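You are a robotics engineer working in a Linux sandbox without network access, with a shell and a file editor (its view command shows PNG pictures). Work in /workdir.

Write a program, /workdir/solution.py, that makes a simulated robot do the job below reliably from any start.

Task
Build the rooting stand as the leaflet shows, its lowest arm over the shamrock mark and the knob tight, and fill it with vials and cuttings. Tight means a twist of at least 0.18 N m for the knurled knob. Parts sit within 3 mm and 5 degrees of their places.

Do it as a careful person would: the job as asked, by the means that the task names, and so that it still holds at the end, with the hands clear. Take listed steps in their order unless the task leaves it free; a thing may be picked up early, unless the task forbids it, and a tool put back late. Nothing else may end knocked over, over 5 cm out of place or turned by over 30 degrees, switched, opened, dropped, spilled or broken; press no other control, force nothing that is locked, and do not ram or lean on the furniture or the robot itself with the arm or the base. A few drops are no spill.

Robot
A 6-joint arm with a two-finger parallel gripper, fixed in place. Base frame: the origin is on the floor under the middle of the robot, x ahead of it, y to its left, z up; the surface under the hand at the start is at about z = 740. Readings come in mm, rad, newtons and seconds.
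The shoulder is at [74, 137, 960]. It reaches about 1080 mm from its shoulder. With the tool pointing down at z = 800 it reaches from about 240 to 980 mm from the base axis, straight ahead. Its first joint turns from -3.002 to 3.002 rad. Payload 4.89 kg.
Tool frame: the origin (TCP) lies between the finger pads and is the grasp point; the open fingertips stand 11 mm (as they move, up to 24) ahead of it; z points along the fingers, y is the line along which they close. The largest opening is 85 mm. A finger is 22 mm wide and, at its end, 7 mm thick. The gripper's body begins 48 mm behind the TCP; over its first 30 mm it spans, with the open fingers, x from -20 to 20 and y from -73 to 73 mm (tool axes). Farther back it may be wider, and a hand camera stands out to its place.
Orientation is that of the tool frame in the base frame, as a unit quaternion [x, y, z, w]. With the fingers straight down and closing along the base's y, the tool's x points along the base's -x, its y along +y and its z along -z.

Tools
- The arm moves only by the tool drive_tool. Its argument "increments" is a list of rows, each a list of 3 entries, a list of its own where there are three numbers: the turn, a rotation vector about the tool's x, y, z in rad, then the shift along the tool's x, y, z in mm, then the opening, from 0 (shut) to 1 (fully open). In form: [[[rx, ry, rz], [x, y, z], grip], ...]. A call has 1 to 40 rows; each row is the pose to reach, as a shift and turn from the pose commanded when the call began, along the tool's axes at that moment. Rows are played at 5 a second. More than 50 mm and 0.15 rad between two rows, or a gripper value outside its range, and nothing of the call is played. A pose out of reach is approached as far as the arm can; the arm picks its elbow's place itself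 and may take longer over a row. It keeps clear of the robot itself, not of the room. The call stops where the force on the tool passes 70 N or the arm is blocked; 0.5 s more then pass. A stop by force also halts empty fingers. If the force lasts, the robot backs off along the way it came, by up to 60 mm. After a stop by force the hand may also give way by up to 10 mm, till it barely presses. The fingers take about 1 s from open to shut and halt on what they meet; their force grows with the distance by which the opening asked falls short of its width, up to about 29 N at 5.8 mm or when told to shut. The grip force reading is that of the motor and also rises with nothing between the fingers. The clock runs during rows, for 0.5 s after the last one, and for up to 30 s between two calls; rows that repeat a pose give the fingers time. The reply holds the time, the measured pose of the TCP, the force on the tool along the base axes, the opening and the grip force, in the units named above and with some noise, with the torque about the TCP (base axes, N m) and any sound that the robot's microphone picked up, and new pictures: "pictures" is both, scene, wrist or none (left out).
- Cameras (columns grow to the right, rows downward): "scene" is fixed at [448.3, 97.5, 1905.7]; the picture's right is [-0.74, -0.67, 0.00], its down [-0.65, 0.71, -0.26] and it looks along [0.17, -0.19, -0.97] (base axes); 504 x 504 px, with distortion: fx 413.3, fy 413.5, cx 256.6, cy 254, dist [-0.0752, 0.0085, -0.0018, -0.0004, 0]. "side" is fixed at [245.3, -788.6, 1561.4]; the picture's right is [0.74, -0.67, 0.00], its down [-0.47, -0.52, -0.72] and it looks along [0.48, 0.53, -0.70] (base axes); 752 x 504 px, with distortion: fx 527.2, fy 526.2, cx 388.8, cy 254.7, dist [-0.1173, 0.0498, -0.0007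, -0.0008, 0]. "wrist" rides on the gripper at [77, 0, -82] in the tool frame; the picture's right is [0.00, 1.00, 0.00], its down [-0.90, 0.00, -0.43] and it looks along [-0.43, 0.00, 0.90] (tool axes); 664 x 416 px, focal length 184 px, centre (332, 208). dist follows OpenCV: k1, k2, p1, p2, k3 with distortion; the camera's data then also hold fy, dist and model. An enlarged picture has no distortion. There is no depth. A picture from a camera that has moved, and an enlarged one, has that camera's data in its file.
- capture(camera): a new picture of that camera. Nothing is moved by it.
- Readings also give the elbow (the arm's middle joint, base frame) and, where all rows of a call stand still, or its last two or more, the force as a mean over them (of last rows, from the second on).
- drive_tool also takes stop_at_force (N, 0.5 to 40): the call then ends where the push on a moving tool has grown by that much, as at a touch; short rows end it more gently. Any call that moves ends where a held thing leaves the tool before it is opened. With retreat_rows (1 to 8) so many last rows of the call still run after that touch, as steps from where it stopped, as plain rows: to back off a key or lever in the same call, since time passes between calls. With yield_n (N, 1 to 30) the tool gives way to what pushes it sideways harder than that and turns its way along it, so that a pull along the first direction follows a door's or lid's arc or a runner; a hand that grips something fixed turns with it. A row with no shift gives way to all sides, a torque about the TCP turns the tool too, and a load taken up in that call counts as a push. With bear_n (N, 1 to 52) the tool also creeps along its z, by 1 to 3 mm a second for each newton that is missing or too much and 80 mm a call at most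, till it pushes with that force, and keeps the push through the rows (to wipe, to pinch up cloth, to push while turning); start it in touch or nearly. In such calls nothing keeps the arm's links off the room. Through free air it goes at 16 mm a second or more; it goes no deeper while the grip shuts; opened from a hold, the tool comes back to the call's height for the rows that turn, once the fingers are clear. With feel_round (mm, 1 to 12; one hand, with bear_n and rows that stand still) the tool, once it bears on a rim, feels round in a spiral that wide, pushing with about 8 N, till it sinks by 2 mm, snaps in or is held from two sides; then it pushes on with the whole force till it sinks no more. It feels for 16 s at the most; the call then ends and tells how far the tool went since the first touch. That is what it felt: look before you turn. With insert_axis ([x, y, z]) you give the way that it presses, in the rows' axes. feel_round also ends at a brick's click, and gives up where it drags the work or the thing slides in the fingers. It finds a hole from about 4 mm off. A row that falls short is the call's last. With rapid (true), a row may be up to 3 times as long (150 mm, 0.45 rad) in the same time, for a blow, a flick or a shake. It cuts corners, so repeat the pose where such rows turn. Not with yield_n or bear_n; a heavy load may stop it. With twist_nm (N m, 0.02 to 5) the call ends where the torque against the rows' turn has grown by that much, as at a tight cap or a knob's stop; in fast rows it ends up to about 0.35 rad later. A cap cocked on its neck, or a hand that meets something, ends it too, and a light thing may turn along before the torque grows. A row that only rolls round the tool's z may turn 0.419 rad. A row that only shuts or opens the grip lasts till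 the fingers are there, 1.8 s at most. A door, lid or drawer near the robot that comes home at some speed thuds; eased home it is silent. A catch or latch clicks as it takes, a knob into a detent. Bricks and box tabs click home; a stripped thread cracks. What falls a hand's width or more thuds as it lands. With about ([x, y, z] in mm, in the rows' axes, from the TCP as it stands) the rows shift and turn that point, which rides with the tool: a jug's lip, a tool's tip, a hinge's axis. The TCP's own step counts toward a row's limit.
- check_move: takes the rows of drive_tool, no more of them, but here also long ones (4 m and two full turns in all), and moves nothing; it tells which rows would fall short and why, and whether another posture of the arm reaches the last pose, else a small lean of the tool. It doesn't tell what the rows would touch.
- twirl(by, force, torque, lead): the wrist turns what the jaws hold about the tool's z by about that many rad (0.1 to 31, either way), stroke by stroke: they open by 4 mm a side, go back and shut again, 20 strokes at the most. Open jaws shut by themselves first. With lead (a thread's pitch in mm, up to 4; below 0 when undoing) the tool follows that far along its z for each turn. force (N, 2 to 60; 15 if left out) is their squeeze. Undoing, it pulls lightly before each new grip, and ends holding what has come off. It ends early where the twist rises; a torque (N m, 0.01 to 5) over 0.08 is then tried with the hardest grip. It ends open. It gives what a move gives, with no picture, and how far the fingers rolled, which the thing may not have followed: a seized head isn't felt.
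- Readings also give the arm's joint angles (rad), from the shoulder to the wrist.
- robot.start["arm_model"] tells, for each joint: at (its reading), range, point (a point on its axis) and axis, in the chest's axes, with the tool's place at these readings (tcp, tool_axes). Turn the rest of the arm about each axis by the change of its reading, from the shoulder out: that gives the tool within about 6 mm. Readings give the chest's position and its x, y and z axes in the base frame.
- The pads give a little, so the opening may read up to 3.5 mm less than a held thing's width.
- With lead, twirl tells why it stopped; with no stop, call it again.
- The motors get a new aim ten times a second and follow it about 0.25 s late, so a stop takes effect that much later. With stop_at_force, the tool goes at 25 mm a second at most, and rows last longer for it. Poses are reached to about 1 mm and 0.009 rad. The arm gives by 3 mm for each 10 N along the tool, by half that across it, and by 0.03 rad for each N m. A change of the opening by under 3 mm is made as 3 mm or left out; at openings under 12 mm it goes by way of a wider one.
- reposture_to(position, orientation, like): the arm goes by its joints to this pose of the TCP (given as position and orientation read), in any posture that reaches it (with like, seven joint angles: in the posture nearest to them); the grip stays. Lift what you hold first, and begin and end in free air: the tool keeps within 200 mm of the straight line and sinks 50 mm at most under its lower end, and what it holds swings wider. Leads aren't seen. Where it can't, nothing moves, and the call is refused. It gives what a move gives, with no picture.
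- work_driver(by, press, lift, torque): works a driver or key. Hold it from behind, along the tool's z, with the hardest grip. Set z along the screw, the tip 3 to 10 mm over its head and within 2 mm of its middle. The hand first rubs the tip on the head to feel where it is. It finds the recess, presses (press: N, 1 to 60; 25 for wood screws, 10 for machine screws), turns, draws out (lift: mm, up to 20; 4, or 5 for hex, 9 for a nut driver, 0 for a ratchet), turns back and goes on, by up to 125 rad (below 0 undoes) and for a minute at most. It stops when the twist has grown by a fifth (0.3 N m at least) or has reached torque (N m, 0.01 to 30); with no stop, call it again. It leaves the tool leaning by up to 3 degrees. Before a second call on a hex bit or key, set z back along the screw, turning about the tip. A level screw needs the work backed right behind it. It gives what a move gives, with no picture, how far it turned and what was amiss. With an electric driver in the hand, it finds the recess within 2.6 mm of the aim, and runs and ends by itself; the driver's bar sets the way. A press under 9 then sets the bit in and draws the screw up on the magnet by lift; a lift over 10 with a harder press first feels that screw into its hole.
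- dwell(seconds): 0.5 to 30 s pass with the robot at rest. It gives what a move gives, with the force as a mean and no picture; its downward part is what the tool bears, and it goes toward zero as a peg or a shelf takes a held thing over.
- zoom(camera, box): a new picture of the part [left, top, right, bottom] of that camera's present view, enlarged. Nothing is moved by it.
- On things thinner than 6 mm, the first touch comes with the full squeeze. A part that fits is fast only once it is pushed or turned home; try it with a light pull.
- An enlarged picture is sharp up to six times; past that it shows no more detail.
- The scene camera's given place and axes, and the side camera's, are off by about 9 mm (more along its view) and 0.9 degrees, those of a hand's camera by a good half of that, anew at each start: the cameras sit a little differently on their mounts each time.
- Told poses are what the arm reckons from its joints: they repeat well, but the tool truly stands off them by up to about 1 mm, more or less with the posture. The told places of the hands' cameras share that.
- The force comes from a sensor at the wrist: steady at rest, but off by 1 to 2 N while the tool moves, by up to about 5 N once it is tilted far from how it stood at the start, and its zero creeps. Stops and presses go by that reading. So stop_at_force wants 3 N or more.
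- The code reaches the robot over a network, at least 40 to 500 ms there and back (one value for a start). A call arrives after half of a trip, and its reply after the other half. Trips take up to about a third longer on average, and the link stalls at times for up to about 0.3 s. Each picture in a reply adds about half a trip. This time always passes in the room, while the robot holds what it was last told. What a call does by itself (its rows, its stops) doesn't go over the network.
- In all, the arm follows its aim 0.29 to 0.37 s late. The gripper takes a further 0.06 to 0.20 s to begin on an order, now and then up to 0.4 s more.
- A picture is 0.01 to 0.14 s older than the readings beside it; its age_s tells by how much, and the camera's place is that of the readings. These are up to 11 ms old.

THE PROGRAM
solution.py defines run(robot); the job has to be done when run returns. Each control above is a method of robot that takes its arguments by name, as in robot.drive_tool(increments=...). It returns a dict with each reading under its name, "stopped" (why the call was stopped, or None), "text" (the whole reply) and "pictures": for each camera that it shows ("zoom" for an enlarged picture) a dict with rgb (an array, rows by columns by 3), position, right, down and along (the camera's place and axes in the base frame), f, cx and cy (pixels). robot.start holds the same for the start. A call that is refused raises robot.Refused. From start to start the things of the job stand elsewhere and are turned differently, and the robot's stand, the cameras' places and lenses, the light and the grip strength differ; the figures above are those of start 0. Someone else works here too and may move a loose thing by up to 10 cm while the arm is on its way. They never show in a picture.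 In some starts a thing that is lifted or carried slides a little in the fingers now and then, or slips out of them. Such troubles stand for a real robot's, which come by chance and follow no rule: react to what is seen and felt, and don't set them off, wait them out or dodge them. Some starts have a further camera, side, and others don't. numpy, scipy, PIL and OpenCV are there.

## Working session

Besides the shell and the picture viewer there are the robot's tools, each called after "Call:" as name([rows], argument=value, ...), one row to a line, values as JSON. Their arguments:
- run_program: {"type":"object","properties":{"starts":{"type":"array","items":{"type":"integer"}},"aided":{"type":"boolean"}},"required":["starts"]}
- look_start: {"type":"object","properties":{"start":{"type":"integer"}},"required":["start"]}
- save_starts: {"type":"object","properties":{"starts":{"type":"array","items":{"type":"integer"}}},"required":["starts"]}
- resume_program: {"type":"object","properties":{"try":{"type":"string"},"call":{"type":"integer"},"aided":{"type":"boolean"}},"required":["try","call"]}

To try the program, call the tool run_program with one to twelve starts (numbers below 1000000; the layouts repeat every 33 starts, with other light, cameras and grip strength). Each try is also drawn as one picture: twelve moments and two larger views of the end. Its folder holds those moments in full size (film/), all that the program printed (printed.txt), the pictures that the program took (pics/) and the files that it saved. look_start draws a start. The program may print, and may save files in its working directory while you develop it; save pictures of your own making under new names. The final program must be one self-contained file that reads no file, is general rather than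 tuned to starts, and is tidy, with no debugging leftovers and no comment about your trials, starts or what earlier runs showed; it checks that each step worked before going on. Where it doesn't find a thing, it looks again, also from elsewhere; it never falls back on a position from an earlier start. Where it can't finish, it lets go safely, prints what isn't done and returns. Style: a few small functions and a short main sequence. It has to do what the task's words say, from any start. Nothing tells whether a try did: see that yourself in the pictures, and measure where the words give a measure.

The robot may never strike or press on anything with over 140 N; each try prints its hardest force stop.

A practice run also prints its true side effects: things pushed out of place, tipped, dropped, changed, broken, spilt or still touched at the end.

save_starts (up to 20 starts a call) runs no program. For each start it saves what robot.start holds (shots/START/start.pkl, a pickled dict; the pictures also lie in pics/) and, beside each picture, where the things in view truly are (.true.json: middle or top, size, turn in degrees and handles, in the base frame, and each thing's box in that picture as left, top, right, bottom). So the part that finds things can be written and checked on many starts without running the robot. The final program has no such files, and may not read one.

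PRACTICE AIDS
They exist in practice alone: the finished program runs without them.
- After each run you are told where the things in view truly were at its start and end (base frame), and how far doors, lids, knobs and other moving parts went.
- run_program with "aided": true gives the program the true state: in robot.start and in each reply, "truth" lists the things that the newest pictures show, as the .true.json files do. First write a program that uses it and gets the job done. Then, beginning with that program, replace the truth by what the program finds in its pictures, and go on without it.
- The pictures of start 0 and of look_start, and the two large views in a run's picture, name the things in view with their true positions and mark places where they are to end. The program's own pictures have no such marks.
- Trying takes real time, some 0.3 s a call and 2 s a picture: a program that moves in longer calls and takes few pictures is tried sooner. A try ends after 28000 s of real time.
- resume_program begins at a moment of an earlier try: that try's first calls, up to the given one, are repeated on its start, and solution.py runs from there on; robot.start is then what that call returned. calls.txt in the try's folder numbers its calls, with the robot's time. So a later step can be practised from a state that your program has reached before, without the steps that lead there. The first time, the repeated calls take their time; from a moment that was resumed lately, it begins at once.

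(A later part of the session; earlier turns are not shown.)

```bash
cd /workdir && cat dev/p6_bench.py dev/p7_plan.py
```

```text
# ---------------------------------------------------------------- keeping track of the table

LEAFLET_TOP = 260


class Bench:
    """What is known of the table: the stand (foot first), the loose things and the leaflet."""

    def __init__(self, hand):
        self.hand, self.level, self.stand, self.loose, self.boards, self.failed = hand, 740.0, [], [], None, []
        scene = hand.robot.start["pictures"]["scene"]
        aim = scene["position"] + np.multiply(scene["along"], (self.level - scene["position"][2]) / scene["along"][2])
        self.facing = np.clip(bearing(aim - hand.arm.shoulder), -62, 62)
        self.centre, self.sways = self.polar(self.facing, 600, 0)[:3, 3], itertools.cycle((0, 9, -9, 20, -20))

    @property
    def things(self):
        return [*self.stand, *self.loose, *(self.boards or ())]

    @property
    def screens(self):
        return self.things + self.hand.held

    @property
    def firm(self):
        """The stand's parts that keep their shape and place; arms droop until the knob clamps them."""
        clamped = any(part.kind == "knob" for part in self.stand)
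        return [part for part in self.stand if part.kind not in CUTTINGS and (clamped or part.kind != "arm")]

    def room(self, without=None):
        floor = self.level + (LEAFLET_TOP if self.boards is None else 0)
        return Room(self.hand.arm, [thing for thing in self.things if thing is not without], floor)

    def neighbours(self, things):
        """The other parts and cuttings that lie close to some things, the nearest first."""
        around = Room(self.hand.arm, things, self.level).tree
        gaps = {other: around.query(other.cloud)[0].min() for other in self.loose if other.kind not in RACKS}
        return [other for other in sorted(gaps, key=gaps.get) if gaps[other] < 50 and other not in things]

    def distrust(self, tools):
        """A cost for tool poses near those that have failed."""
        total = np.zeros(len(tools))
        for pose in self.failed:
            near = norm(tools[:, :3, 3] - pose[:3, 3], axis=1) < 25
            total += 2.0 * near * ramp((tools[:, :3, :3] * pose[:3, :3]).sum((1, 2)), 2.8, 0.3)
        return total

    def polar(self, azimuth, radius, height):
        return shift(*self.hand.arm.shoulder[:2], self.level + height) @ turn("z", azimuth) @ shift(radius)

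    def first_free(self, poses, gap=5):
        """The first of some poses at which the hand stands free, or None."""
        gaps = self.room().gaps(np.array(poses), self.hand.span, self.hand.load)[0]
        return poses[np.argmax(gaps > gap)] if gaps.max() > gap else None

    def vantage(self, options, points, gap, screens=()):
        """Of some poses, each with a cost, the free one that best shows the points, or None."""
        options = sorted(options, key=lambda option: option[1] - 200 * self.hand.sees(option[0], points, screens))
        return self.first_free([pose for pose, _ in options], gap)

    def travel(self, pose):
        """Goes to a pose; a long way leads over whatever may have been put on the table meanwhile."""
        hand = self.hand
        hang = max([55] + [hand.pose[2, 3] - thing.cloud[:, 2].min() for thing in hand.held])
        tallest = SHAPES["foot" if len(self.stand) == 1 else "vial"].high[2]
        far = norm(pose[:2, 3] - hand.pose[:2, 3]) > 110
        hand.glide(self.room().route(hand.pose, pose, hand.span, hand.load, self.level + (tallest + hang + 20) * far))

    def visit(self, poses, *aim):
        """Views from those of the poses that can be reached."""
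        views = []
        for pose in poses:
            if self.first_free([pose]) is not None:
                with contextlib.suppress(Blocked):
                    self.travel(pose)
                    views.append(self.hand.shoot(*aim))
        if not views:
            raise Setback("there is no place to look from")
        return views

    def survey_views(self):
        """Views of the whole table, from other places each time."""
        facing = self.facing + next(self.sways)
        rings = ((480, 180, 0, (-51, -17, 17, 51)), (720, 180, -5, (46, 23, 0, -23, -46)),
                 (800, 20, 10, (-40, -20, 0, 20, 40)))
        return self.visit([self.polar(facing + azimuth, radius, 370) @ pointing(heading, tilt)
                           for radius, heading, tilt, azimuths in rings for azimuth in azimuths])

    def round_views(self, centre, distance, radius, count=6):
        """Views of a centre, with the camera aimed at it from several sides."""
        azimuth, poses = bearing(centre - self.hand.arm.shoulder), []
        for heading, tilts in ((60, (45, 60)), (90, (0, 25)), (135, (-5, -20)), (180, (0, -20)), (270, (0, 25)), (300, (45, 60))):
            lenses = pointing(azimuth + heading, np.array(tilts)) @ self.hand.camera.mount
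            lenses[:, :3, 3] = centre - distance * lenses[:, :3, 2]
            poses.append(self.first_free(lenses @ inv(self.hand.camera.mount)))
        poses = [pose for pose in poses if pose is not None]
        return self.visit([poses[k] for k in np.unique(np.arange(count) * len(poses) // count) if poses], centre, radius)

    def learn_grey(self, views, centre):
        points = centre + np.insert(np.stack(grid(*[np.arange(-250, 250, 8.0)] * 2), -1), 2, 0, axis=1)[None]
        self.hand.camera.grey = np.median(np.vstack([tint(view.sample(points))[view.shows(points)] for view in views]), 0)

    def get_bearings(self):
        """Finds the foot and the camera's true place, then maps everything."""
        hand = self.hand
        hand.set_fingers(OPEN)
        views = self.survey_views()
        self.learn_grey(views, self.centre)
        foot = find_foot(Patch(views, self.centre, 600, self.level))
        if foot is None:
            raise Setback("the foot is not to be seen")
        close = self.round_views(foot.middle, 335, 125)
        self.learn_grey(close, foot.pose[:3, 3])
        foot = find_foot(Patch(close, foot.middle, 220, self.level)) or foot
        for some in (close, close + views):
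            calibrate(hand.camera, foot, some)
        fit(foot, close, (3, 3, 1, 0.01, 0.01, 3), reaches=(2, 1))
        trace("calibrated", foot.support, foot.pose[:3, 3], unscrew(inv(Camera().mount) @ hand.camera.mount), "facing", self.facing)  # dev
        if foot.support < 0.65:
            raise Setback("the foot's pictures do not agree")
        self.level, self.stand = foot.pose[2, 3], [foot]
        self.boards = [board for board in [find_leaflet(views + close, self.level)] if board]
        self.map(views + close, self.centre, 720)

    def map(self, views, centre, radius):
        """Replaces what is known of the loose things within a square."""
        whole = radius > 500
        self.loose = [thing for thing in self.loose if abs(thing.middle - centre)[:2].max() > radius - 50
                      or thing.kind in RACKS and not whole and self.is_there([thing], views)]
        patch = Patch(views, centre, radius, self.level, self.boards)
        for kinds, guess in ((RACKS, guess_resting), (PARTS, guess_resting), (CUTTINGS, guess_cuttings)):
            self.loose += confirm([thing for kind in kinds for thing in guess(kind, patch)], patch, self.things, 0.45)
        for kind, count in PARTS.items():
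            missing = count - sum(thing.kind == kind for thing in self.screens)
            if missing > 0:
                self.loose += confirm(guess_fallen(kind, patch, self.things), patch, self.things, 0.6)[:missing]
        if whole:
            self.spots = patch.points[::10, ::10][ndimage.minimum_filter(patch.grey, 45)[::10, ::10] > 0.5]
        trace("map", [(thing.kind, thing.middle.round(), round(thing.support, 2)) for thing in self.things if abs(thing.middle - centre)[:2].max() < radius])  # dev

    def is_there(self, parts, views):
        """False if the views show that a thing, made of these parts, has gone from its place."""
        sure = np.hstack([measure(part, view, set(self.screens) - {part}, 2.5)[3] for part in parts for view in views])
        return len(sure) < 30 or sure.mean() > 0.35

    def stand_is_there(self, views):
        return self.is_there([part for part in self.stand if part.kind in ("foot", "arm")], views)

    def rescan(self, centre):
        """Looks anew at what lies around a place."""
        centre = np.r_[centre[:2], self.level]
        views = self.round_views(centre, 380, 230, 4)
        if not self.stand_is_there(views):
            self.find_stand()
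        self.map(views, centre, 210)

    def survey(self):
        """Looks anew at the whole table."""
        views = self.survey_views()
        if not self.stand_is_there(views):
            self.find_stand()
        self.map(views, self.centre, 720)

    def find_stand(self):
        """Finds the stand after it has been moved."""
        views = self.round_views(self.stand[0].middle, 400, 210)
        foot = find_foot(Patch(views, self.stand[0].middle, 260, self.level, self.hand.held), self.stand)
        if foot is None or foot.support < 0.5:
            raise Setback("the stand is not to be seen")
        move = foot.pose @ inv(self.stand[0].pose)
        trace("stand moved", foot.support, foot.pose[:3, 3], unscrew(inv(self.stand[0].pose) @ foot.pose))  # dev
        for part in self.stand:
            part.pose = move @ part.pose

    def check_stand(self, unmoved):
        """Unless the stand is in place, finds it and calls for a new plan."""
        if not unmoved:
            self.find_stand()
            raise Setback("the stand has been moved")

    def refit_stand(self, views):
        """Corrects small errors in the stand's pose; tells whether it then matches the views."""
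        (foot, *firm), before = self.firm, self.stand[0].pose
        fit(foot, views, (3, 3, 0.3, 0.01, 0.01, 0.7), self.screens, (6, 3, 2, 1), firm)
        for part in set(self.stand[1:]) - set(firm):
            part.pose = foot.pose @ inv(before) @ part.pose
        trace("stand", foot.support, unscrew(inv(before) @ foot.pose)[:3], np.degrees(unscrew(inv(before) @ foot.pose)[5]))  # dev
        return foot.support > 0.18


# ---------------------------------------------------------------- choosing grips

BACK = 45.0     # how far from a thing the hand stands before and after gripping it
DETOUR = 12.0   # the cost of putting a thing down for another grip


def pad_chord(grip, width, wall):
    """How much of the wall's line of contact is sure to lie on the pads."""
    heights = np.arange(wall[0], wall[1], 0.25)
    lines = np.stack(np.broadcast_arrays(np.array([[-1.0], [1.0]]), 0, heights), -1)
    x, _, z = np.moveaxis(apply(inv(grip), lines), -1, 0)
    return 0.25 * ((abs(x) < 11) & (z < fingertip(width)) & (z > fingertip(width) - 36)).all(0).sum()


def arm_spots(by_faces):
    """Where the fingers may close on an arm's edges or faces, and at what cost."""
    if not by_faces:
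        return [(shift(place), place / 40) for place in range(0, 61, 15)]
    return [(shift(place, 0, 6) @ turn("x", roll) @ shift(z=-17.8), abs(place - 36) / 20)
            for place in (20, 36, 52) for roll in (-90, 90)]


class Hold:
    """The grips for a kind of thing as tool poses in its frame, the best first.

    The pads close across width on the wall between two heights, their lowest corner at one of the given heights.
    A cutting's soft plug is only just squeezed. An arm is taken by its faces only to lay it flat.
    """

    def __init__(self, kind, width, wall, heights, best_tilts, spare=SPARE, by_faces=False):
        self.width, self.opening, self.by_faces, options = width, width + spare, by_faces, []
        self.shut = width - (1.3 if kind in CUTTINGS else 9)
        self.spins = turn("z", np.arange(0, 360, 360 if kind == "arm" else 12))
        for tilt, height, depth in itertools.product(range(-126, 127, 9), heights, (0, -3, -6, 4)):
            side = 1 if tilt >= 0 else -1
            corner = shift(side * (min(0.23 * (abs(tilt) - 48), 9) + depth), 0, height)
            grip = corner @ pointing(0, tilt) @ shift(11 * side, 0, -fingertip(width))
            chord, cost = pad_chord(grip, width, wall), abs(np.subtract(best_tilts, tilt)).min() / 50
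            if kind == "arm" and depth == 0:
                options += [(spot @ turn("z", way) @ grip, cost + extra) for spot, extra in arm_spots(by_faces) for way in (0, 180)]
            elif kind != "arm" and chord >= 3:
                options.append((grip, cost + 8 / min(chord, 12) + ((depth / 3) ** 2 if kind in CUTTINGS else abs(depth) / 8)))
        grips, costs = map(np.array, zip(*options))
        spheres = hand_spheres(width)
        squeeze = spheres[:, 3] - cKDTree(SHAPES[kind].cloud).query(apply(grips, spheres[:, :3]))[0]
        costs += np.clip(squeeze - 0.7, 0, None).sum(1) / 3
        self.grips, self.costs = grips[np.argsort(costs)], np.sort(costs)


GRIPS = {"collar": (44, (0, 6.5), [1.5], [54]), "washer": (31.6, (1, 8), [1.5], [45]),
         "spacer": (28, (1, 15), [3], [50]), "sleeve": (28, (1, 39), [14, 24], [54]),
         "knob": (31.6, (0, 17), [6], [0]), "arm": (35.6, (0, 12), [1.5], [45]), "vial": (30, (60, 72), [62], [0]),
         "spider": (26, (0, 13.5), [2], [-72, 85]), "purple": (26, (0, 13.5), [2], [-72, 85])}
HOLDS = {kind: Hold(kind, *grip) for kind, grip in GRIPS.items()}
REVERSIBLE = ("sleeve", "spacer", "washer", "arm")


class Step:
    """A thing to put on the stand: its seat on an earlier step's thing, and how far above the seat it comes free."""

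    def __init__(self, kind, host, seat, way):
        self.kind, self.host, self.seat, self.way = kind, host, seat, way
        self.thing, self.tries = None, 0

    @property
    def target(self):
        return self.host.thing.pose @ self.seat


def raised(poses, height):
    return shift(z=height) @ poses


def backed(poses, way=BACK):
    return poses @ shift(z=-way)


def frames_of(thing):
    """The poses that describe a thing equally well; the first spin has the y axis level."""
    poses = [thing.pose]
    if thing.kind in REVERSIBLE and thing.pose[2, 2] < 0.7:
        poses.append(thing.pose @ shift(z=thing.shape.high[2]) @ turn("x", 180))
    if thing.kind != "arm":
        poses = [pose @ turn("z", bearing(pose[2, :2])) for pose in poses]
    return np.vstack([pose @ HOLDS[thing.kind].spins for pose in poses])


def holds_for(kind):
    """The usual grips, then those of last resort."""
    yield HOLDS[kind]
    yield Hold(kind, *GRIPS[kind], spare=6)
    if kind == "arm":
        yield Hold(kind, 12, (0, 35.6), [18], [0], by_faces=True)


def pick_costs(bench, room, tools, width, opening, gap=0.3):
    stages = [(tools, width)] + [(backed(tools, way), opening) for way in (0, 20, BACK)]
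    return room.cost(stages + [(raised(tools, height), width) for height in (20, BACK)], gap) + bench.distrust(tools)


def place_costs(bench, room, step, tools, gap=0.3):
    width = HOLDS[step.kind].width
    stages = [(raised(tools, height), width) for height in np.linspace(0, step.way + 15, 3 + int(step.way / 40))]
    costs = room.cost(stages + [(backed(tools, way), width + SPARE) for way in (0, 20, BACK)], gap)
    if step.kind == "knob":
        costs[(norm(tools[:, :2, 3] - step.target[:2, 3], axis=1) > 2.5) | (tools[:, 2, 2] > -0.997)] = np.inf
    return costs + bench.distrust(tools)


def pairs(frames, grips):
    return (frames[:, None] @ grips).reshape(-1, 4, 4)


def choose_pick(bench, things, hold, step):
    """The thing, frame and grip of the best way to take one of some things, for a step or for none."""
    room, best, placing = bench.room(), (np.inf, None, None, None), np.zeros(1)
    rooms = [bench.room(without=thing) for thing in things]
    for first in range(0, len(hold.grips), 10):
        grips, costs = hold.grips[first:first + 10], hold.costs[first:first + 10]
        if costs[0] + 1 > best[0]:
            break
        if step:
            placing = place_costs(bench, room, step, pairs(step.target @ hold.spins, grips)).reshape(-1, len(grips)).min(0)
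        for thing, around in zip(things, rooms):
            frames = frames_of(thing)
            totals = pick_costs(bench, around, pairs(frames, grips), hold.width, hold.opening).reshape(-1, len(grips))
            totals += costs + np.minimum(placing, DETOUR) + 20 * max(0.7 - thing.support, 0)
            i, j = np.unravel_index(totals.argmin(), totals.shape)
            if totals[i, j] < best[0]:
                best = (totals[i, j], thing, frames[i], grips[j])
                note = (thing.kind, thing.middle.round(), "cost", best[0], "grip", costs[j], "place", placing[j % len(placing)], "tilt", round(bearing([-grips[j, 2, 2], grips[j, 2, 0]])), "at", grips[j, :3, 3].round())  # dev
    if best[1]: trace("choice", *note)  # dev
    return best[1:]


def choose_pull(bench, thing):
    """A tool pose with the shut fingertips on a low thing's top, and the pose to pull it to."""
    room, outward = bench.room(without=thing), bearing(thing.middle - bench.hand.arm.shoulder)
    body = apply(thing.pose, thing.shape.solids[0].filling(8))
    top = body[body[:, 2] > body[:, 2].max() - 1]
    if top[0, 2] > bench.level + 35:
        return None, None
    spots = 0.8 * (top - top.mean(0))
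    k, heading, tilt = grid(range(len(spots)), (-40, -20, 0, 20, 40), (45, 55, 65))
    tools = shift(*(top.mean(0) + spots[k]).T) @ pointing(outward + heading, tilt) @ shift(11, 0, -fingertip(0))
    costs = pick_costs(bench, room, tools, 0, 0) + norm(spots[k], axis=1) / 15
    for length, way in itertools.product((110, 60), outward + np.array((0, -25, 25, -50, 50, -80, 80))):
        pull = turn("z", way) @ shift(-length) @ turn("z", -way)
        totals = costs + pick_costs(bench, room, pull @ tools, 0, 0)
        swept = body + np.linspace(0.3, 1, 6)[:, None, None] * pull[:3, 3]
        if np.isfinite(totals.min()) and room.tree.query(swept)[0].min() > 8:
            return tools[totals.argmin()], pull @ tools[totals.argmin()]
    return None, None
```

```bash
cd /workdir && cat dev/p8_act.py
```

```text
# ---------------------------------------------------------------- handling things

TIGHT = 0.18    # N m
PITCH = 2.0


def second_look(bench, thing, tool):
    """A pose above and behind a tool pose that shows a thing well and from another angle, or None."""
    def sight(pose):
        ray = thing.middle - (pose @ bench.hand.camera.mount)[:3, 3]
        return ray / norm(ray)

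    options = []
    for (rise, back), x, y in itertools.product(((80, 0), (50, 40), (0, 80), (0, 40)), (-70, 0), (-100, -50, 0, 50, 100)):
        pose = raised(tool @ shift(x, y, -back), rise)
        options.append((pose, -200 * min(norm(sight(pose) - sight(tool)), 0.45) - rise / 3))
    points = np.vstack([solid.corners for solid in thing.shape.solids if solid.crisp])
    return bench.vantage(options, apply(thing.pose, points[::3]), 20, set(bench.things) - {thing})


def home_in(bench, thing, grip, hold):
    """Brings the open hand in front of a loose thing, measuring its pose on the way."""
    hand, before, views = bench.hand, thing.middle, []
    hover = second_look(bench, thing, backed(thing.pose @ grip))
    near = [other for other in bench.loose if other.kind not in CUTTINGS and norm(other.middle - before) < 120]
    for stop, radius, reaches in ((hover, 120, (6, 3, 1)), (None, thing.shape.radius + 10, (4, 2, 1))):
        bench.travel(backed(thing.pose @ grip) if stop is None else stop)
        views.append(hand.shoot(thing.middle, radius))
        settle(thing, views, bench.things, bench.level, reaches)
        doubtful = [other for other in {thing, *near} if not in_place(other, views[-1], bench.things)]
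        trace("homing", thing.support, thing not in doubtful, thing.middle - before, [other.kind for other in doubtful if not bench.is_there([other], views[-1:])])  # dev
        if (thing in doubtful or norm(thing.middle - before) > 8
                or not all(bench.is_there([other], views[-1:]) for other in doubtful)):
            bench.rescan(before)
            raise Setback("things are not where they were")
        if np.isinf(pick_costs(bench, bench.room(without=thing), thing.pose @ grip[None], hold.width, hold.opening, -0.7)):
            raise Setback("the grip is not free after all")


def take(bench, things, hold, step=None):
    """Grips one of some loose things, for a step or to lay it down anew, and lifts it; tells whether a grip was free."""
    hand, (thing, frame, grip) = bench.hand, choose_pick(bench, things, hold, step)
    if thing is None:
        return False
    thing.pose, hand.opening = frame, hold.opening
    bench.failed.append(thing.pose @ grip)
    home_in(bench, thing, grip, hold)
    tool = thing.pose @ grip
    hand.move(backed(tool, 30))
    hand.feel(tool, 4, 5)
    if norm(hand.pose[:3, 3] - tool[:3, 3]) < 3:
        (hand.pinch if thing.kind in CUTTINGS else hand.set_fingers)(hold.shut)
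    if not -5.5 < hand.width - hold.width < 3:
        hand.set_fingers(hold.opening)
        hand.move(backed(hand.pose), step=10)
        bench.rescan(thing.middle)
        raise Setback("the grip missed")
    bench.loose.remove(thing)
    hand.load = Thing(thing.kind, inv(hand.pose) @ thing.pose)
    if step:
        step.tries = 2
    hand.feel(raised(hand.pose, BACK), 5, 12)
    hand.measure_load()
    bench.failed.pop()
    return True


def draw_near(bench, thing):
    """Pulls a loose thing closer over the table; tells whether there was room for that."""
    hand, (start, end) = bench.hand, choose_pull(bench, thing)
    if start is None:
        return False
    bench.failed.append(start)
    hand.opening = 0.0
    bench.travel(raised(start, BACK))
    if bench.is_there([thing], [hand.shoot(thing.middle, thing.shape.radius + 20)]):
        hand.feel(raised(start, -7), 3, 4)
        pressed = max(hand.pose[2, 3] - start[2, 3] - 2.5, -7)
        hand.play(line(raised(start, pressed), raised(end, pressed), 5), stop_at_force=20)
        hand.move(raised(hand.pose, BACK), step=10)
    bench.rescan((thing.middle + hand.pose[:3, 3]) / 2)
    return True


def fetch(bench, step):
    """Takes up a thing for a step. Where no grip is free, pulls it closer or takes up one that lies in its way."""
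    wanted, step.tries = [thing for thing in bench.loose if thing.kind == step.kind], 0
    far = [thing for thing in wanted if norm((thing.middle - bench.hand.arm.shoulder)[:2]) > 950]
    if not (any(take(bench, wanted, hold, None if hold.by_faces else step) for hold in holds_for(step.kind))
            or any(draw_near(bench, thing) for thing in far)
            or any(take(bench, [other], HOLDS[other.kind]) for other in bench.neighbours(wanted))
            or any(draw_near(bench, thing) for thing in wanted)):
        bench.survey()
        raise Setback("none is to be seen or reached")


def let_go(hand):
    if hand.load:
        hand.unload()
    hand.set_fingers(hand.opening)
    hand.move(backed(hand.pose), step=10)


def put_down(bench):
    """Lays the held thing on a free spot within easy reach."""
    hand, room, kind = bench.hand, bench.room(), bench.hand.load.kind
    clear = room.tree.query(bench.spots)[0]
    spots = bench.spots[np.argsort(abs(norm(bench.spots - hand.arm.shoulder, axis=1) - 600) - 2 * np.minimum(clear, 130))]
    frames, costs, tilts = [], [], (0, 55, -55) if kind == "arm" else RESTS.get(kind, (83,))
    for (k, tilt), drop in itertools.product(enumerate(tilts), (0, 4, 8)):
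        spins = HOLDS[kind].spins if tilt % 180 else np.eye(4)[None]
        frames.append(pairs(pairs(shift(*spots[:40:8].T), turn("z", np.arange(0, 360, 30))),
                            raised(resting(kind, tilt), drop) @ spins))
        costs += [3 * k + drop] * len(frames[-1])
    frames = np.vstack(frames)
    costs = costs + pick_costs(bench, room, frames @ inv(hand.load.pose), hand.width, hand.width + SPARE)
    trace("put down", kind, frames[costs.argmin()][:3, 3], costs.min())  # dev
    if np.isinf(costs.min()):
        raise Setback("there is no way to put it down")
    tool = frames[costs.argmin()] @ inv(hand.load.pose)
    bench.travel(raised(tool, BACK))
    hand.feel(raised(tool, -12), 3, 4)
    let_go(hand)


def seating(bench, step):
    """The best tool pose that puts the held thing on its seat, or None."""
    tools = step.target @ HOLDS[step.kind].spins @ inv(bench.hand.load.pose)
    turning = 3 - (tools[:, :3, :3] * bench.hand.pose[:3, :3]).sum((1, 2))
    costs = place_costs(bench, bench.room(), step, tools, -1.9) + 0.1 * turning
    return tools[costs.argmin()] if np.isfinite(costs.min()) else None


def line_up(bench, step, tool):
    """Carries the held thing over its seat and measures both."""
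    hand, foot, host = bench.hand, bench.stand[0], step.host.thing
    rise = max(part.cloud[:, 2].max() for part in bench.stand) + 20 - Thing(step.kind, step.target).cloud[:, 2].min()
    if rise > step.way + 35 and bench.first_free([raised(tool, rise)]) is not None:
        bench.travel(raised(tool, rise))
        bench.check_stand(bench.stand_is_there([hand.shoot(foot.middle, 130)]))
    entry, sides = apply(step.target, circle(12, step.way + SHAPES[step.kind].low[2])), []
    for side in (-45, 45):
        options = [(raised(tool, step.way + up) @ shift(0, side, -back), abs(up - 20) + back)
                   for up in (-10, 20, 45, 70, 110) for back in (20, 60, 100)]
        sides.append(bench.vantage(options, entry, 15))
    sides = [pose for pose in sides if pose is not None] or [raised(tool, step.way + 30)]
    views = bench.visit(sides, entry.mean(0) - 30 * UP, 75, True)
    bench.check_stand(bench.stand_is_there(views) and bench.refit_stand(views))
    if host is not foot:
        before = host.pose  # dev
        fit(host, views, (1.5, 1.5, 0.5, 0.5, 0.5, 1.5), bench.screens, (3, 2, 1))
        trace("host", host.support, unscrew(inv(before) @ host.pose)[:3], np.degrees(unscrew(inv(before) @ host.pose)[3:]))  # dev
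    hand.measure_load(views)


def slide_home(hand, tool, way):
    """Lowers the held thing to the pose that seats it, giving way to what it rubs on; tells whether it got there."""
    idle, aside, delicate = hand.force, np.zeros(3), hand.load.kind in CUTTINGS
    for force in (3.5, 3.5) if delicate else (5, 5, 7, 9, 11, 14, 17):
        height = hand.pose[2, 3] - tool[2, 3]
        stops = [(way + 4, 5), (max(min(height, way - 26), 6), 2), (6, 5), (1.7 if delicate else -2.5, 1.2)]
        path = [hand.pose]
        for end, pace in stops:
            if end < height:
                path += line(path[-1], shift(*aside) @ raised(tool, end), pace)
        hand.play(path[1:], stop_at_force=force)
        trace("slid", hand.pose[:3, 3] - tool[:3, 3], hand.force - idle)  # dev
        if hand.pose[2, 3] - tool[2, 3] < (4 if delicate else 2):
            return True
        aside = (hand.pose[:3, 3] - tool[:3, 3] + 0.15 * (hand.force - idle)) * (1, 1, 0)
        hand.play([shift(*aside) @ raised(tool, hand.pose[2, 3] - tool[2, 3] + 1)] * 2)
    return hand.pose[2, 3] - tool[2, 3] < 4


def tighten(hand):
    """Turns the seated knob on, with a push that keeps the foot from turning along; returns the twist reached."""
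    hand.move(hand.pose @ turn("z", -70))
    twists = [hand.twist]
    hand.set_fingers(HOLDS["knob"].shut)
    while len(twists) < 17 and twists[-1] - twists[0] < TIGHT + 0.08:
        hand.drive(np.outer((0.025, 0.05, 0.075, 0.075), np.eye(6)[5]), bear_n=8)
        twists.append(hand.twist)
    trace("tighten", twists, hand.force, hand.squeeze, hand.pose[:3, 3])  # dev
    print("twist", round(max(twists) - twists[0], 2), len(twists))  # dev
    hand.set_fingers(HOLDS["knob"].opening)
    return max(twists) - twists[0]


def screw_home(hand, tool, way):
    """Sets the knob on the stud and turns it until it is tight; tells whether it got on."""
    hand.feel(raised(tool, way + 4), 4, 4)
    hand.feel(raised(tool, way - 8), 1, 4)
    if way - 3 < hand.pose[2, 3] - tool[2, 3] < way + 4:
        hand.drive(np.zeros((2, 6)), bear_n=8, feel_round=4)
        trace("felt round", hand.pose[:3, 3] - tool[:3, 3])  # dev
    if hand.pose[2, 3] - tool[2, 3] > way - 0.5:
        return False
    hand.unload()
    for _ in range(8):
        reply = hand.note(hand.robot.twirl(by=31, force=20, torque=0.08, lead=PITCH))
        trace("twirl", reply["text"].split("chest axes")[-1][50:].replace("\n", " | "), hand.pose[:3, 3] - tool[:3, 3])  # dev
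        if "shut on nothing" in str(reply["stopped"]):
            let_go(hand)
            raise Setback("it fell off the stud")
        if reply["stopped"] and tighten(hand) > TIGHT + 0.04:
            return True
        if hand.pose[2, 3] < tool[2, 3] - 1:
            hand.move(raised(hand.pose, tool[2, 3] + 3 - hand.pose[2, 3]))
    let_go(hand)
    raise Unfinished("the knob does not get tight")


def deliver(bench, step):
    """Puts the held thing on its seat, or else down on the table for another grip."""
    hand, tool = bench.hand, seating(bench, step) if step.tries else None
    if tool is not None:
        line_up(bench, step, tool)
        tool = seating(bench, step)
    if tool is None:
        return put_down(bench)
    step.tries -= 1
    bench.travel(raised(tool, step.way + 22))
    if not (screw_home if step.kind == "knob" else slide_home)(hand, tool, step.way):
        bench.failed.append(tool)
        hand.feel(raised(hand.pose, step.way + 25 - (hand.pose[2, 3] - tool[2, 3])), 5, 15)
        if not step.tries:
            bench.find_stand()
        raise Setback("it did not go home")
    let_go(hand)


def is_seated(bench, step, views):
    """Whether the views show the step's thing at its seat."""
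    thing = fit(Thing(step.kind, step.target), views, (1.5, 1.5, 2, 3, 3, 3), set(bench.things) - {step.thing}, (4, 2, 1))
    off = unscrew(inv(step.target) @ thing.pose)
    leaves = apply(thing.pose, np.outer((25, 30, 35, 40), UP))[None]
    leafy = step.kind in CUTTINGS and vote(views, leaves, thing.shape.solids[-1].colour).mean() > 0.8
    trace("seated", step.kind, len(views), thing.support, off[:3], np.degrees(off[3:]))  # dev
    return thing.support > (0.2 if leafy else 0.35) and norm(off[:3]) < 4


def account_for(bench, step):
    """Finds the thing that has left the fingers: on its seat, or else on the table."""
    hand, seated = bench.hand, Thing(step.kind, step.target)
    aim = seated.middle, seated.shape.radius + 20
    if norm((hand.lost.middle - seated.middle)[:2]) < 25:
        if is_seated(bench, step, [hand.shoot(*aim)]):
            step.thing = seated
        else:
            bench.stand.append(seated)
            try:
                views = bench.round_views(seated.middle, 240, 70, 4)
            finally:
                bench.stand.remove(seated)
            step.thing = seated if is_seated(bench, step, views) else None
    if step.thing:
        bench.stand.append(seated)
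    else:
        bench.rescan(hand.lost.middle)
    hand.lost = None


def do_step(bench, step):
    hand, trouble = bench.hand, "no grip suits its seat"
    for attempt in range(20):
        trace("STEP", len(bench.stand) - 1, step.kind, attempt)  # dev
        try:
            if not hand.load and not hand.lost:
                fetch(bench, step)
            if hand.load:
                deliver(bench, step)
            if hand.lost:
                account_for(bench, step)
        except Setback as setback:
            trouble = setback
            trace("SETBACK", trouble)  # dev
            print(len(bench.stand) - 1, step.kind, trouble)  # dev
        if step.thing:
            return
    raise Unfinished(f"{step.kind}: {trouble}")
```

```bash
cd /workdir && cat dev/p9_job.py dev/main.py
```

```text
# ---------------------------------------------------------------- the job

# From the foot up: each part, the height of its seat over the table, and its turn from the shamrock.
STACK = (("collar", 26, 0), ("sleeve", 38, 0), ("arm", 78, 0), ("spacer", 90, 0), ("arm", 106, 90),
         ("spacer", 118, 0), ("arm", 134, 180), ("spacer", 146, 0), ("arm", 162, 270), ("washer", 174, 0),
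         ("knob", 183, 0))


def leaflet_steps(foot):
    """The stack from the foot up, then a vial in each arm, then a cutting in each vial."""
    base = Step("foot", None, None, 0)
    base.thing = foot
    stack = [Step(kind, base, shift(z=height) @ turn("z", yaw), foot.shape.high[2] - height) for kind, height, yaw in STACK]
    vials = [Step("vial", arm, shift(75, 0, -48), 60) for arm in stack if arm.kind == "arm"]
    return stack + vials + [Step(kind, vial, shift(z=72), 33) for kind, vial in zip(CUTTINGS * 2, vials)]


def explore(bench):
    """Maps the table and returns the foot."""
    for _ in range(4):
        try:
            bench.get_bearings()
            return bench.stand[0]
        except Setback as setback:
            trouble = setback
            trace("SETBACK", trouble)  # dev
    raise Unfinished(trouble)


def review(bench, steps):
    """Looks the filled stand over, and puts back any cutting that is no longer in place, and its vial."""
    views = bench.round_views(bench.stand[0].middle + 40 * UP, 330, 160)
    bench.refit_stand(views)
    for cutting in [step for step in steps if step.kind in CUTTINGS and not is_seated(bench, step, views)]:
        bench.stand = [part for part in bench.stand if part not in (cutting.thing, cutting.host.thing)]
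        for step in (cutting.host, cutting):
            bench.hand.lost, step.thing = step.thing, None
            do_step(bench, step)


def withdraw(bench):
    """Lays down what is held and takes the hand clear of the table."""
    with contextlib.suppress(Setback):
        if bench.hand.load:
            put_down(bench)
    with contextlib.suppress(Setback):
        if bench.hand.load:
            let_go(bench.hand)
        bench.travel(bench.polar(bench.facing, 480, 420) @ pointing(180, 0))


def run(robot):
    global _BENCH  # dev
    bench, steps = Bench(Hand(robot)), []
    _BENCH = bench  # dev
    try:
        steps = leaflet_steps(explore(bench))
        for step in steps:
            do_step(bench, step)
        review(bench, steps)
        print("The stand is built and filled.")
    except (Unfinished, Setback, robot.Refused) as reason:
        missing = ", ".join(step.kind for step in steps if not step.thing) or "the check of the stand"
        print(f"Stopped, as {reason}. Not done: {missing if steps else 'the whole job'}.")
    withdraw(bench)
```

```bash
cd /workdir && grep -v "view " runs/050_start80/trace.txt | awk '/STEP 16/{p=1} p' | cut -c1-260 | head -110
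```

```text
2240 STEP 16 purple 0
2241 choice purple [274.0, -414.0, 757.0] cost 1.00 grip 0.86 place 0.10 tilt -72 at [14.0, 0.0, 20.0]
2243   play 24 [196.70 -413.30 1027.90] miss [0.32, 1.76, -1.78] [0.03, -0.24, -0.33] F [-0.2, 0.4, 0.2] T [-0.08 0.01 0.02] w 40.30 0.00 t 1148.30  
2244   play 8 [154.00 -372.40 880.20] miss [-0.32, 0.51, -0.03] [0.18, 0.13, 0.03] F [-0.4, 0.2, 0.5] T [-0.08 0.01 0.04] w 40.30 0.10 t 1150.70  
2245 homing 0.90 True [1.22, 0.19, -1.06] []
2246   play 9 [267.10 -419.30 813.80] miss [-0.02, 0.04, 0.44] [-0.05, -0.16, -0.05] F [0.6, -0.6, 0.1] T [0.04 0.11 0.08] w 40.30 0.00 t 1153.60  
2247 homing 0.86 True [0.98, 0.15, -0.89] []
2248   play 3 [267.70 -418.70 799.60] miss [0.24, 0.02, -0.24] [0.16, 0.11, 0.32] F [-0.7, 0.1, 1.2] T [-0.07 -0.01 0.05] w 40.30 0.10 t 1155.30  
2249   play 8 5 [273.60 -414.70 770.30] miss [-0.45, -0.01, -0.09] [-0.15, 0.22, -0.3] F [-0.3, 0.4, 1.2] T [-0.13 0.05 0.04] w 40.30 0.10 t 1157.80  
2250   play 3 [273.40 -414.70 770.30] miss [-0.16, -0.11, -0.04] [0.0, 0.0, -0.0] F [-0.2, 0.3, 1.0] T [-0.11 0.04 0.04] w 31.10 0.00 t 1159.80  
2251   play 3 [273.40 -414.70 770.30] miss [0.0, 0.0, 0.0] [0.0, 0.0, -0.0] F [-0.1, 0.1, 0.8] T [-0.07 0.05 0.06] w 28.30 0.10 t 1161.20  
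2252   play 3 [273.40 -414.70 770.40] miss [0.03, 0.0, -0.1] [0.0, 0.0, -0.0] F [-0.3, 0.1, 1.2] T [-0.07 0.01 0.05] w 24.90 1.60 t 1162.60  
2259 pinch 24.70 24.90 [1.30 1.10 0.50 1.10 0.70 0.80]
2260   play 9 12 [273.60 -414.50 795.70] miss [-4.9, -0.12, 19.08] [0.0, 0.0, -0.0] F [-1.1, 0.6, -0.8] T [-0.10 -0.14 0.00] w 24.40 0.00 t 1171.30 stopped in row 6: the held thing left the tool; the commanded pose is now the measured one 
2261 load 0.24 0.75 [-2.86, -0.08, 15.29] [0.13, -13.51, -0.16]
2262   play 5 12 [273.50 -414.30 815.20] miss [0.24, -0.28, 0.27] [0.0, 0.0, -0.0] F [-0.6, 0.3, -0.9] T [-0.05 -0.07 0.03] w 24.40 0.00 t 1173.40  
2262 load 0.33 0.33 [1.26, 0.15, 0.64] [-0.08, -0.1, 0.13]
2265   play 23 [668.70 -378.50 1029.30] miss [-0.0, -0.47, 0.28] [0.1, 0.12, 0.12] F [1.3, 1.8, 3.3] T [0.01 0.53 -0.18] w 24.40 0.10 t 1179.20  
2267   play 5 [638.80 -415.90 962.70] miss [0.46, -0.09, 0.15] [0.1, 0.12, 0.12] F [2.1, 2.0, 3.4] T [0.02 0.63 -0.20] w 24.40 0.00 t 1181.50  
2269   play 6 [665.50 -330.00 988.90] miss [-0.33, -0.14, -0.62] [-0.16, -0.26, -0.24] F [1.9, 1.6, 3.1] T [0.02 0.57 -0.17] w 24.40 0.10 t 1183.80  
2271 stand 0.76 [0.46, -0.5, -0.27] -0.18
2271 host 0.72 [-0.63, 0.45, 0.27] [0.09, -0.06, 0.04]
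2271 load 0.05 0.05 [-0.61, -0.01, -0.07] [0.0, -0.19, -0.01]
2271 SETBACK the fingers are empty
2271 STEP 16 purple 1
2274   play 20 [591.00 -390.10 979.20] miss [-0.22, 0.36, 0.4] [0.06, 0.05, -0.1] F [0.6, 0.9, 1.3] T [-0.19 0.26 0.02] w 48.40 0.10 t 1190.40  
2275   play 3 [585.20 -389.50 985.60] miss [0.42, -0.5, -0.34] [0.17, -0.19, 0.09] F [1.2, 0.6, 1.3] T [-0.18 0.32 0.10] w 48.40 0.00 t 1191.80  
2277   play 13 [723.50 -252.10 994.40] miss [0.2, 0.18, 0.48] [-0.06, 0.1, 0.1] F [-0.8, 0.1, 0.4] T [-0.05 -0.11 0.05] w 48.40 0.10 t 1195.50  
2280   play 15 [603.40 -301.70 994.60] miss [-0.48, -0.41, 0.28] [-0.08, -0.33, -0.08] F [0.0, 0.3, 0.1] T [-0.06 0.02 0.03] w 48.40 0.00 t 1199.60  
2282   play 15 [650.80 -421.30 995.30] miss [0.71, 1.09, -0.42] [-0.26, -0.02, 0.04] F [-0.9, 0.8, -0.1] T [-0.14 -0.11 0.03] w 48.40 0.20 t 1203.70  
2285 map [[foot [735.0, -323.0, 837.0] 0.76] [collar [735.0, -323.0, 772.0] 0.00] [sleeve [735.0, -323.0, 798.0] 0.00] [arm [704.0, -301.0, 824.0] 0.95] [spacer [735.0, -323.0, 838.0] 0.00] [arm [712.0, -353.0, 851.0] 0.93] [spacer [735.0, -323.0, 866.0] 0.00]
2285 STEP 16 purple 2
2285 choice purple [567.0, -273.0, 757.0] cost 1.66 grip 0.86 place 0.10 tilt -72 at [14.0, 0.0, 20.0]
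2288   play 14 [614.50 -397.80 857.30] miss [-1.01, 0.3, -0.02] [0.01, 0.06, -0.01] F [-1.1, -0.8, -0.5] T [0.07 -0.14 -0.03] w 40.30 0.00 t 1210.20  
2288 homing 0.90 True [-0.42, 0.12, -0.51] []
2292   play 23 [572.20 -287.30 812.20] miss [0.2, -0.11, 0.81] [0.02, -0.03, 0.21] F [-0.8, -0.3, -0.3] T [0.00 -0.11 0.01] w 40.30 0.00 t 1216.00  
2292 homing 0.88 True [-0.19, -0.07, -0.13] []
2293   play 3 [571.80 -284.50 799.20] miss [-0.13, 0.12, -0.49] [0.01, 0.09, -0.07] F [-0.7, -1.4, -0.5] T [0.14 -0.08 -0.02] w 40.30 0.10 t 1217.70  
2294   play 8 5 [566.70 -277.00 769.70] miss [0.19, -0.63, 0.36] [0.01, 0.09, -0.07] F [-0.9, -1.2, -0.9] T [0.15 -0.10 -0.02] w 40.30 0.20 t 1220.10  
2295   play 3 [566.70 -277.00 769.70] miss [0.0, 0.0, 0.0] [0.0, -0.0, 0.0] F [-1.1, -1.1, -0.7] T [0.12 -0.13 -0.03] w 31.10 0.00 t 1221.90  
2296   play 3 [566.70 -277.00 769.70] miss [0.0, 0.0, 0.0] [0.0, -0.0, 0.0] F [-1.1, -1.2, -0.5] T [0.14 -0.14 -0.03] w 28.30 0.00 t 1223.30  
2298   play 3 [566.60 -277.00 769.80] miss [0.12, -0.01, -0.08] [0.0, -0.0, 0.0] F [-1.0, -1.3, -0.6] T [0.13 -0.11 -0.02] w 25.20 0.30 t 1225.10 stopped in row 3: the held thing left the tool; the commanded pose is now the measured one 
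2303 pinch 24.70 25.50 [0.80 0.70 1.40 0.60 0.60 0.60]
2305   play 9 12 [566.50 -277.20 814.80] miss [0.05, -0.22, -0.04] [-0.0, 0.0, -0.0] F [-0.6, -1.1, -1.5] T [0.16 -0.05 -0.04] w 25.50 0.90 t 1234.50  
2306 load 0.92 0.92 [-0.03, -0.47, -0.22] [0.16, 0.16, -0.5]
2311   play 21 [678.10 -382.00 1019.00] miss [-0.87, 0.54, 0.24] [0.15, 0.15, 0.09] F [1.1, 2.2, 3.8] T [0.00 0.64 -0.19] w 25.50 0.70 t 1240.00  
2313   play 5 [653.70 -425.60 946.80] miss [0.64, -0.27, -0.11] [-0.24, -0.01, -0.04] F [1.9, 2.4, 3.2] T [-0.02 0.59 -0.24] w 25.50 0.60 t 1242.20  
2316   play 8 [663.80 -335.60 948.80] miss [-0.56, 0.31, 0.43] [-0.21, -0.01, -0.2] F [1.7, 2.6, 3.6] T [-0.03 0.63 -0.24] w 25.50 1.00 t 1244.90  
2318 stand 0.78 [-0.51, -0.14, 0.15] 0.17
2318 host 0.71 [-0.14, 0.31, 0.09] [0.09, -0.04, 0.0]
2318 load 0.84 0.84 [-0.13, -0.15, 0.33] [0.07, -0.35, -0.2]
2321   play 5 [677.60 -383.10 943.50] miss [0.69, -0.51, -0.4] [0.39, -0.15, -0.14] F [1.2, 2.6, 3.3] T [-0.02 0.60 -0.25] w 25.50 0.50 t 1248.00  
2330   play 25 3.50 [678.20 -382.10 891.10] miss [-0.31, 0.56, -0.2] [-0.3, 0.19, 0.06] F [1.8, 2.5, 4.5] T [-0.02 0.70 -0.25] w 25.50 0.40 t 1253.80  
2330 slid [-0.04, 0.56, 2.06] [0.6, -0.1, 1.2]
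2333   play 3 [678.20 -382.10 891.10] miss [0.0, 0.0, 0.0] [-0.0, 0.0, 0.0] F [2.0, 2.8, 4.3] T [-0.03 0.74 -0.29] w 47.60 0.00 t 1255.60  
2334   play 3 [678.20 -382.10 891.10] miss [0.0, 0.0, 0.0] [-0.0, 0.0, 0.0] F [1.7, 2.3, 4.6] T [-0.01 0.76 -0.22] w 47.60 0.00 t 1257.10  
2335   play 7 [636.20 -378.60 904.60] miss [0.46, -0.25, 0.75] [-0.0, 0.0, 0.0] F [2.1, 1.8, 3.1] T [0.01 0.59 -0.15] w 47.60 0.00 t 1259.30  
2336 seated purple 1 0.82 [0.05, -0.14, 0.47] [-0.24, 0.16, 0.04]
2336 STEP 17 spider 0
2337 choice spider [630.0, -795.0, 757.0] cost 13.35 grip 1.21 place inf tilt -99 at [16.0, 0.0, 9.0]
2340   play 25 [516.70 -805.10 872.40] miss [1.57, -1.04, 0.38] [0.03, -0.12, 0.23] F [0.6, 1.3, 1.6] T [-0.12 0.18 -0.01] w 40.30 0.00 t 1266.60  
2340 homing 0.90 True [-1.86, 1.4, -0.37] []
2341   play 6 [609.40 -776.40 815.20] miss [0.26, -0.12, -0.7] [-0.14, 0.11, -0.11] F [-0.6, 0.9, 1.3] T [-0.09 0.02 0.02] w 40.30 0.10 t 1268.90  
2342 homing 0.87 True [-0.85, 1.28, -1.23] []
2342   play 3 [613.80 -779.90 799.00] miss [-0.69, -0.28, 0.24] [-0.03, 0.2, 0.03] F [-0.4, 0.8, 1.3] T [-0.07 0.04 0.03] w 40.30 0.00 t 1270.70  
2343   play 8 5 [622.20 -784.30 770.70] miss [0.47, -0.2, 0.06] [-0.18, -0.27, 0.32] F [-0.1, 2.0, 1.3] T [-0.23 0.10 -0.03] w 40.30 0.00 t 1273.20  
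2344   play 3 [622.20 -784.30 770.80] miss [-0.03, 0.02, -0.09] [-0.0, 0.0, 0.0] F [0.3, 2.0, 1.2] T [-0.25 0.14 -0.04] w 31.60 0.10 t 1274.80  
2345   play 3 [622.20 -784.30 770.80] miss [0.0, -0.0, 0.0] [-0.0, 0.0, 0.0] F [0.2, 1.8, 1.2] T [-0.21 0.13 -0.03] w 28.30 0.10 t 1276.20  
2345   play 3 [622.20 -784.30 770.80] miss [0.0, -0.0, 0.0] [-0.0, 0.0, 0.0] F [0.5, 1.8, 1.5] T [-0.21 0.16 -0.04] w 25.20 1.60 t 1277.60  
2351 pinch 24.70 25.20 [0.80 1.10 0.60 0.80 1.10 0.90]
2353   play 9 12 [622.50 -784.80 815.70] miss [-0.49, 0.09, 0.37] [0.0, -0.0, -0.0] F [-0.4, 1.6, 0.3] T [-0.20 0.00 -0.03] w 25.20 1.30 t 1287.10  
2354 load 0.91 0.91 [-0.97, 0.08, 1.44] [0.02, 0.12, 0.11]
2354 put down spider [629.01, 23.8, 753.91] 0.02
2360   play 33 [628.70 18.50 873.10] miss [-15.73, -7.48, -52.96] [0.13, 0.03, -0.08] F [-0.9, 0.0, 0.0] T [-0.01 -0.13 0.07] w 24.40 0.00 t 1294.90 stopped in row 30: the held thing left the tool; the commanded pose is now the measured one 
2361 load 0.00 0.00 [-0.0, 0.0, -0.0] [0.0, 0.0, -0.0]
2361 SETBACK the fingers are empty
2361 STEP 17 spider 1
2363   play 14 [563.60 -89.80 985.20] miss [0.13, 0.46, -0.06] [0.03, 0.13, 0.03] F [-0.4, -1.0, -0.8] T [0.11 -0.01 0.08] w 47.30 0.10 t 1299.50  
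2365   play 11 [616.20 97.90 994.50] miss [0.35, -1.2, 0.38] [-0.0, -0.0, -0.0] F [-1.3, -0.2, -0.9] T [0.00 -0.19 0.01] w 47.30 0.00 t 1302.80  
2367   play 15 [536.30 -3.00 994.80] miss [-0.45, 0.23, 0.08] [-0.11, -0.0, 0.19] F [-1.0, 0.6, -0.2] T [-0.11 -0.11 0.01] w 47.30 0.00 t 1306.90  
2369   play 15 [637.00 -85.30 995.70] miss [0.51, -0.35, -0.82] [0.08, 0.41, -0.17] F [-0.9, -0.7, -0.6] T [0.06 -0.08 0.02] w 47.30 0.10 t 1311.00  
2371 map []
2371 STEP 17 spider 2
2379   play 19 [311.00 -428.80 1095.80] miss [-0.41, 0.05, 0.83] [0.01, 0.47, -0.08] F [-0.3, -0.2, -0.4] T [0.01 -0.01 0.01] w 47.30 0.10 t 1321.20  
2380   play 5 [239.20 -445.00 1110.70] miss [0.27, -0.07, 0.31] [-0.1, -0.35, -0.07] F [-0.5, 0.2, -0.5] T [-0.06 -0.06 0.02] w 47.30 0.10 t 1323.20  
2382   play 10 [457.80 -269.00 1111.20] miss [-0.21, -0.08, -0.19] [-0.22, 0.07, 0.27] F [-0.8, 0.1, -1.2] T [-0.05 -0.12 0.02] w 47.30 0.20 t 1326.20  
2384   play 10 [539.40 -0.10 1111.00] miss [0.6, 0.38, 0.01] [0.11, 0.11, -0.06] F [-0.5, 0.0, -0.1] T [-0.03 -0.06 0.02] w 47.30 0.10 t 1329.30  
2385   play 10 [457.60 267.50 1111.10] miss [0.79, -0.09, -0.09] [0.22, 0.07, -0.03] F [-0.2, -0.3, -0.3] T [0.02 -0.02 0.01] w 47.30 0.10 t 1332.40  
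2387   play 9 [690.30 348.70 1111.20] miss [-0.34, 0.13, -0.17] [-0.03, -0.34, 0.2] F [-0.6, -0.1, 0.4] T [-0.01 -0.05 0.01] w 47.30 0.10 t 1335.20  
2393   play 10 [777.00 74.80 1110.60] miss [-0.85, 0.17, 0.48] [-0.1, 0.18, -0.25] F [-0.6, 0.8, 0.1] T [-0.14 -0.05 0.01] w 47.30 0.10 t 1338.30  
2395   play 10 [748.80 -210.50 1111.20] miss [-0.26, 0.81, -0.17] [-0.04, 0.14, -0.24] F [-0.5, 1.5, 0.3] T [-0.23 -0.02 0.01] w 47.30 0.10 t 1341.50  
2396   play 10 [610.20 -463.20 1111.10] miss [0.77, -0.45, -0.16] [0.09, -0.15, 0.33] F [0.0, 0.6, -0.3] T [-0.11 0.01 0.01] w 47.30 0.10 t 1344.60  
2398   play 10 [386.20 -642.50 1111.10] miss [-0.57, -0.32, -0.05] [-0.18, -0.13, 0.1] F [-0.4, 0.6, -0.1] T [-0.09 -0.04 0.02] w 47.30 0.00 t 1347.60  
2401   play 19 [484.80 -669.30 1110.80] miss [0.59, -0.71, 0.73] [-0.18, -0.2, -0.4] F [-1.1, 0.1, 0.2] T [-0.04 -0.11 0.05] w 47.30 0.00 t 1352.50  
2401   play 4 [494.70 -671.70 1110.90] miss [-0.09, 0.46, 0.09] [0.12, -0.24, 0.04] F [-0.7, 0.4, 0.5] T [-0.08 -0.05 0.02] w 47.30 0.00 t 1354.20  
2403   play 10 [699.40 -482.20 1111.10] miss [0.97, -0.18, 0.07] [-0.01, -0.02, 0.03] F [-0.3, 0.3, 0.1] T [-0.08 -0.02 0.00] w 47.30 0.10 t 1357.30  
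2405   play 10 [824.50 -234.40 1111.50] miss [-0.2, -0.28, -0.54] [-0.07, 0.1, 0.41] F [-0.2, 0.4, 0.0] T [-0.08 -0.01 0.02] w 47.30 0.00 t 1360.30  
2407   play 10 [857.70 41.10 1111.10] miss [-1.1, -0.52, -0.29] [-0.27, 0.12, -0.35] F [-0.6, -0.4, 0.6] T [0.00 -0.04 0.03] w 47.30 0.10 t 1363.40  
2408   play 10 [796.40 311.50 1112.50] miss [-0.2, 0.04, -1.55] [0.22, 0.08, 0.09] F [-0.7, -1.0, 0.4] T [0.10 -0.07 0.03] w 47.30 0.10 t 1366.50  
2440 map [[foot [735.0, -323.0, 838.0] 0.78] [collar [735.0, -323.0, 772.0] 0.00] [sleeve [735.0, -323.0, 798.0] 0.00] [arm [705.0, -301.0, 824.0] 0.95] [spacer [735.0, -323.0, 838.0] 0.00] [arm [713.0, -354.0, 851.0] 0.93] [spacer [735.0, -323.0, 866.0] 0.00]
2440 SETBACK none is to be seen or reached
2440 STEP 17 spider 3
2458   play 32 [94.30 -479.20 1111.50] miss [-0.42, 1.27, -0.49] [0.16, 0.01, -0.03] F [-0.2, 0.6, -0.2] T [-0.12 -0.01 0.02] w 47.30 0.10 t 1403.90  
2460   play 10 [355.10 -377.90 1111.20] miss [0.53, 0.37, -0.19] [-0.05, -0.1, -0.11] F [-1.3, 0.1, -0.7] T [-0.03 -0.17 0.01] w 47.30 0.00 t 1406.90  
2462   play 10 [516.60 -149.80 1111.50] miss [-0.54, -0.89, -0.49] [-0.02, -0.11, 0.25] F [-0.6, -0.5, 0.1] T [0.04 -0.09 0.01] w 47.30 0.10 t 1410.00  
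2464   play 10 [521.00 132.30 1111.30] miss [0.39, 0.59, -0.29] [-0.15, 0.21, -0.27] F [-0.1, -0.7, -0.5] T [0.08 -0.02 0.01] w 47.30 0.00 t 1413.20  
2466   play 9 [766.80 135.70 1111.40] miss [0.26, -0.93, -0.42] [0.15, -0.17, -0.1] F [-0.6, 0.2, -0.3] T [-0.07 -0.09 0.02] w 47.30 0.00 t 1416.10  
2468   play 10 [763.10 -150.30 1110.30] miss [1.07, -0.11, 0.61] [-0.16, 0.06, 0.25] F [-0.5, 0.5, 0.0] T [-0.10 -0.03 0.00] w 47.30 0.10 t 1419.20  
2470   play 10 [649.30 -413.60 1112.00] miss [-0.04, -0.07, -0.99] [0.32, -0.03, -0.38] F [0.6, 1.1, 0.6] T [-0.17 0.11 0.01] w 47.30 0.00 t 1422.20  
2472   play 10 [440.20 -610.00 1109.90] miss [1.31, -0.1, 1.0] [-0.25, 0.03, 0.32] F [-0.5, 1.0, 0.0] T [-0.15 -0.05 0.01] w 47.30 0.00 t 1425.30  
```

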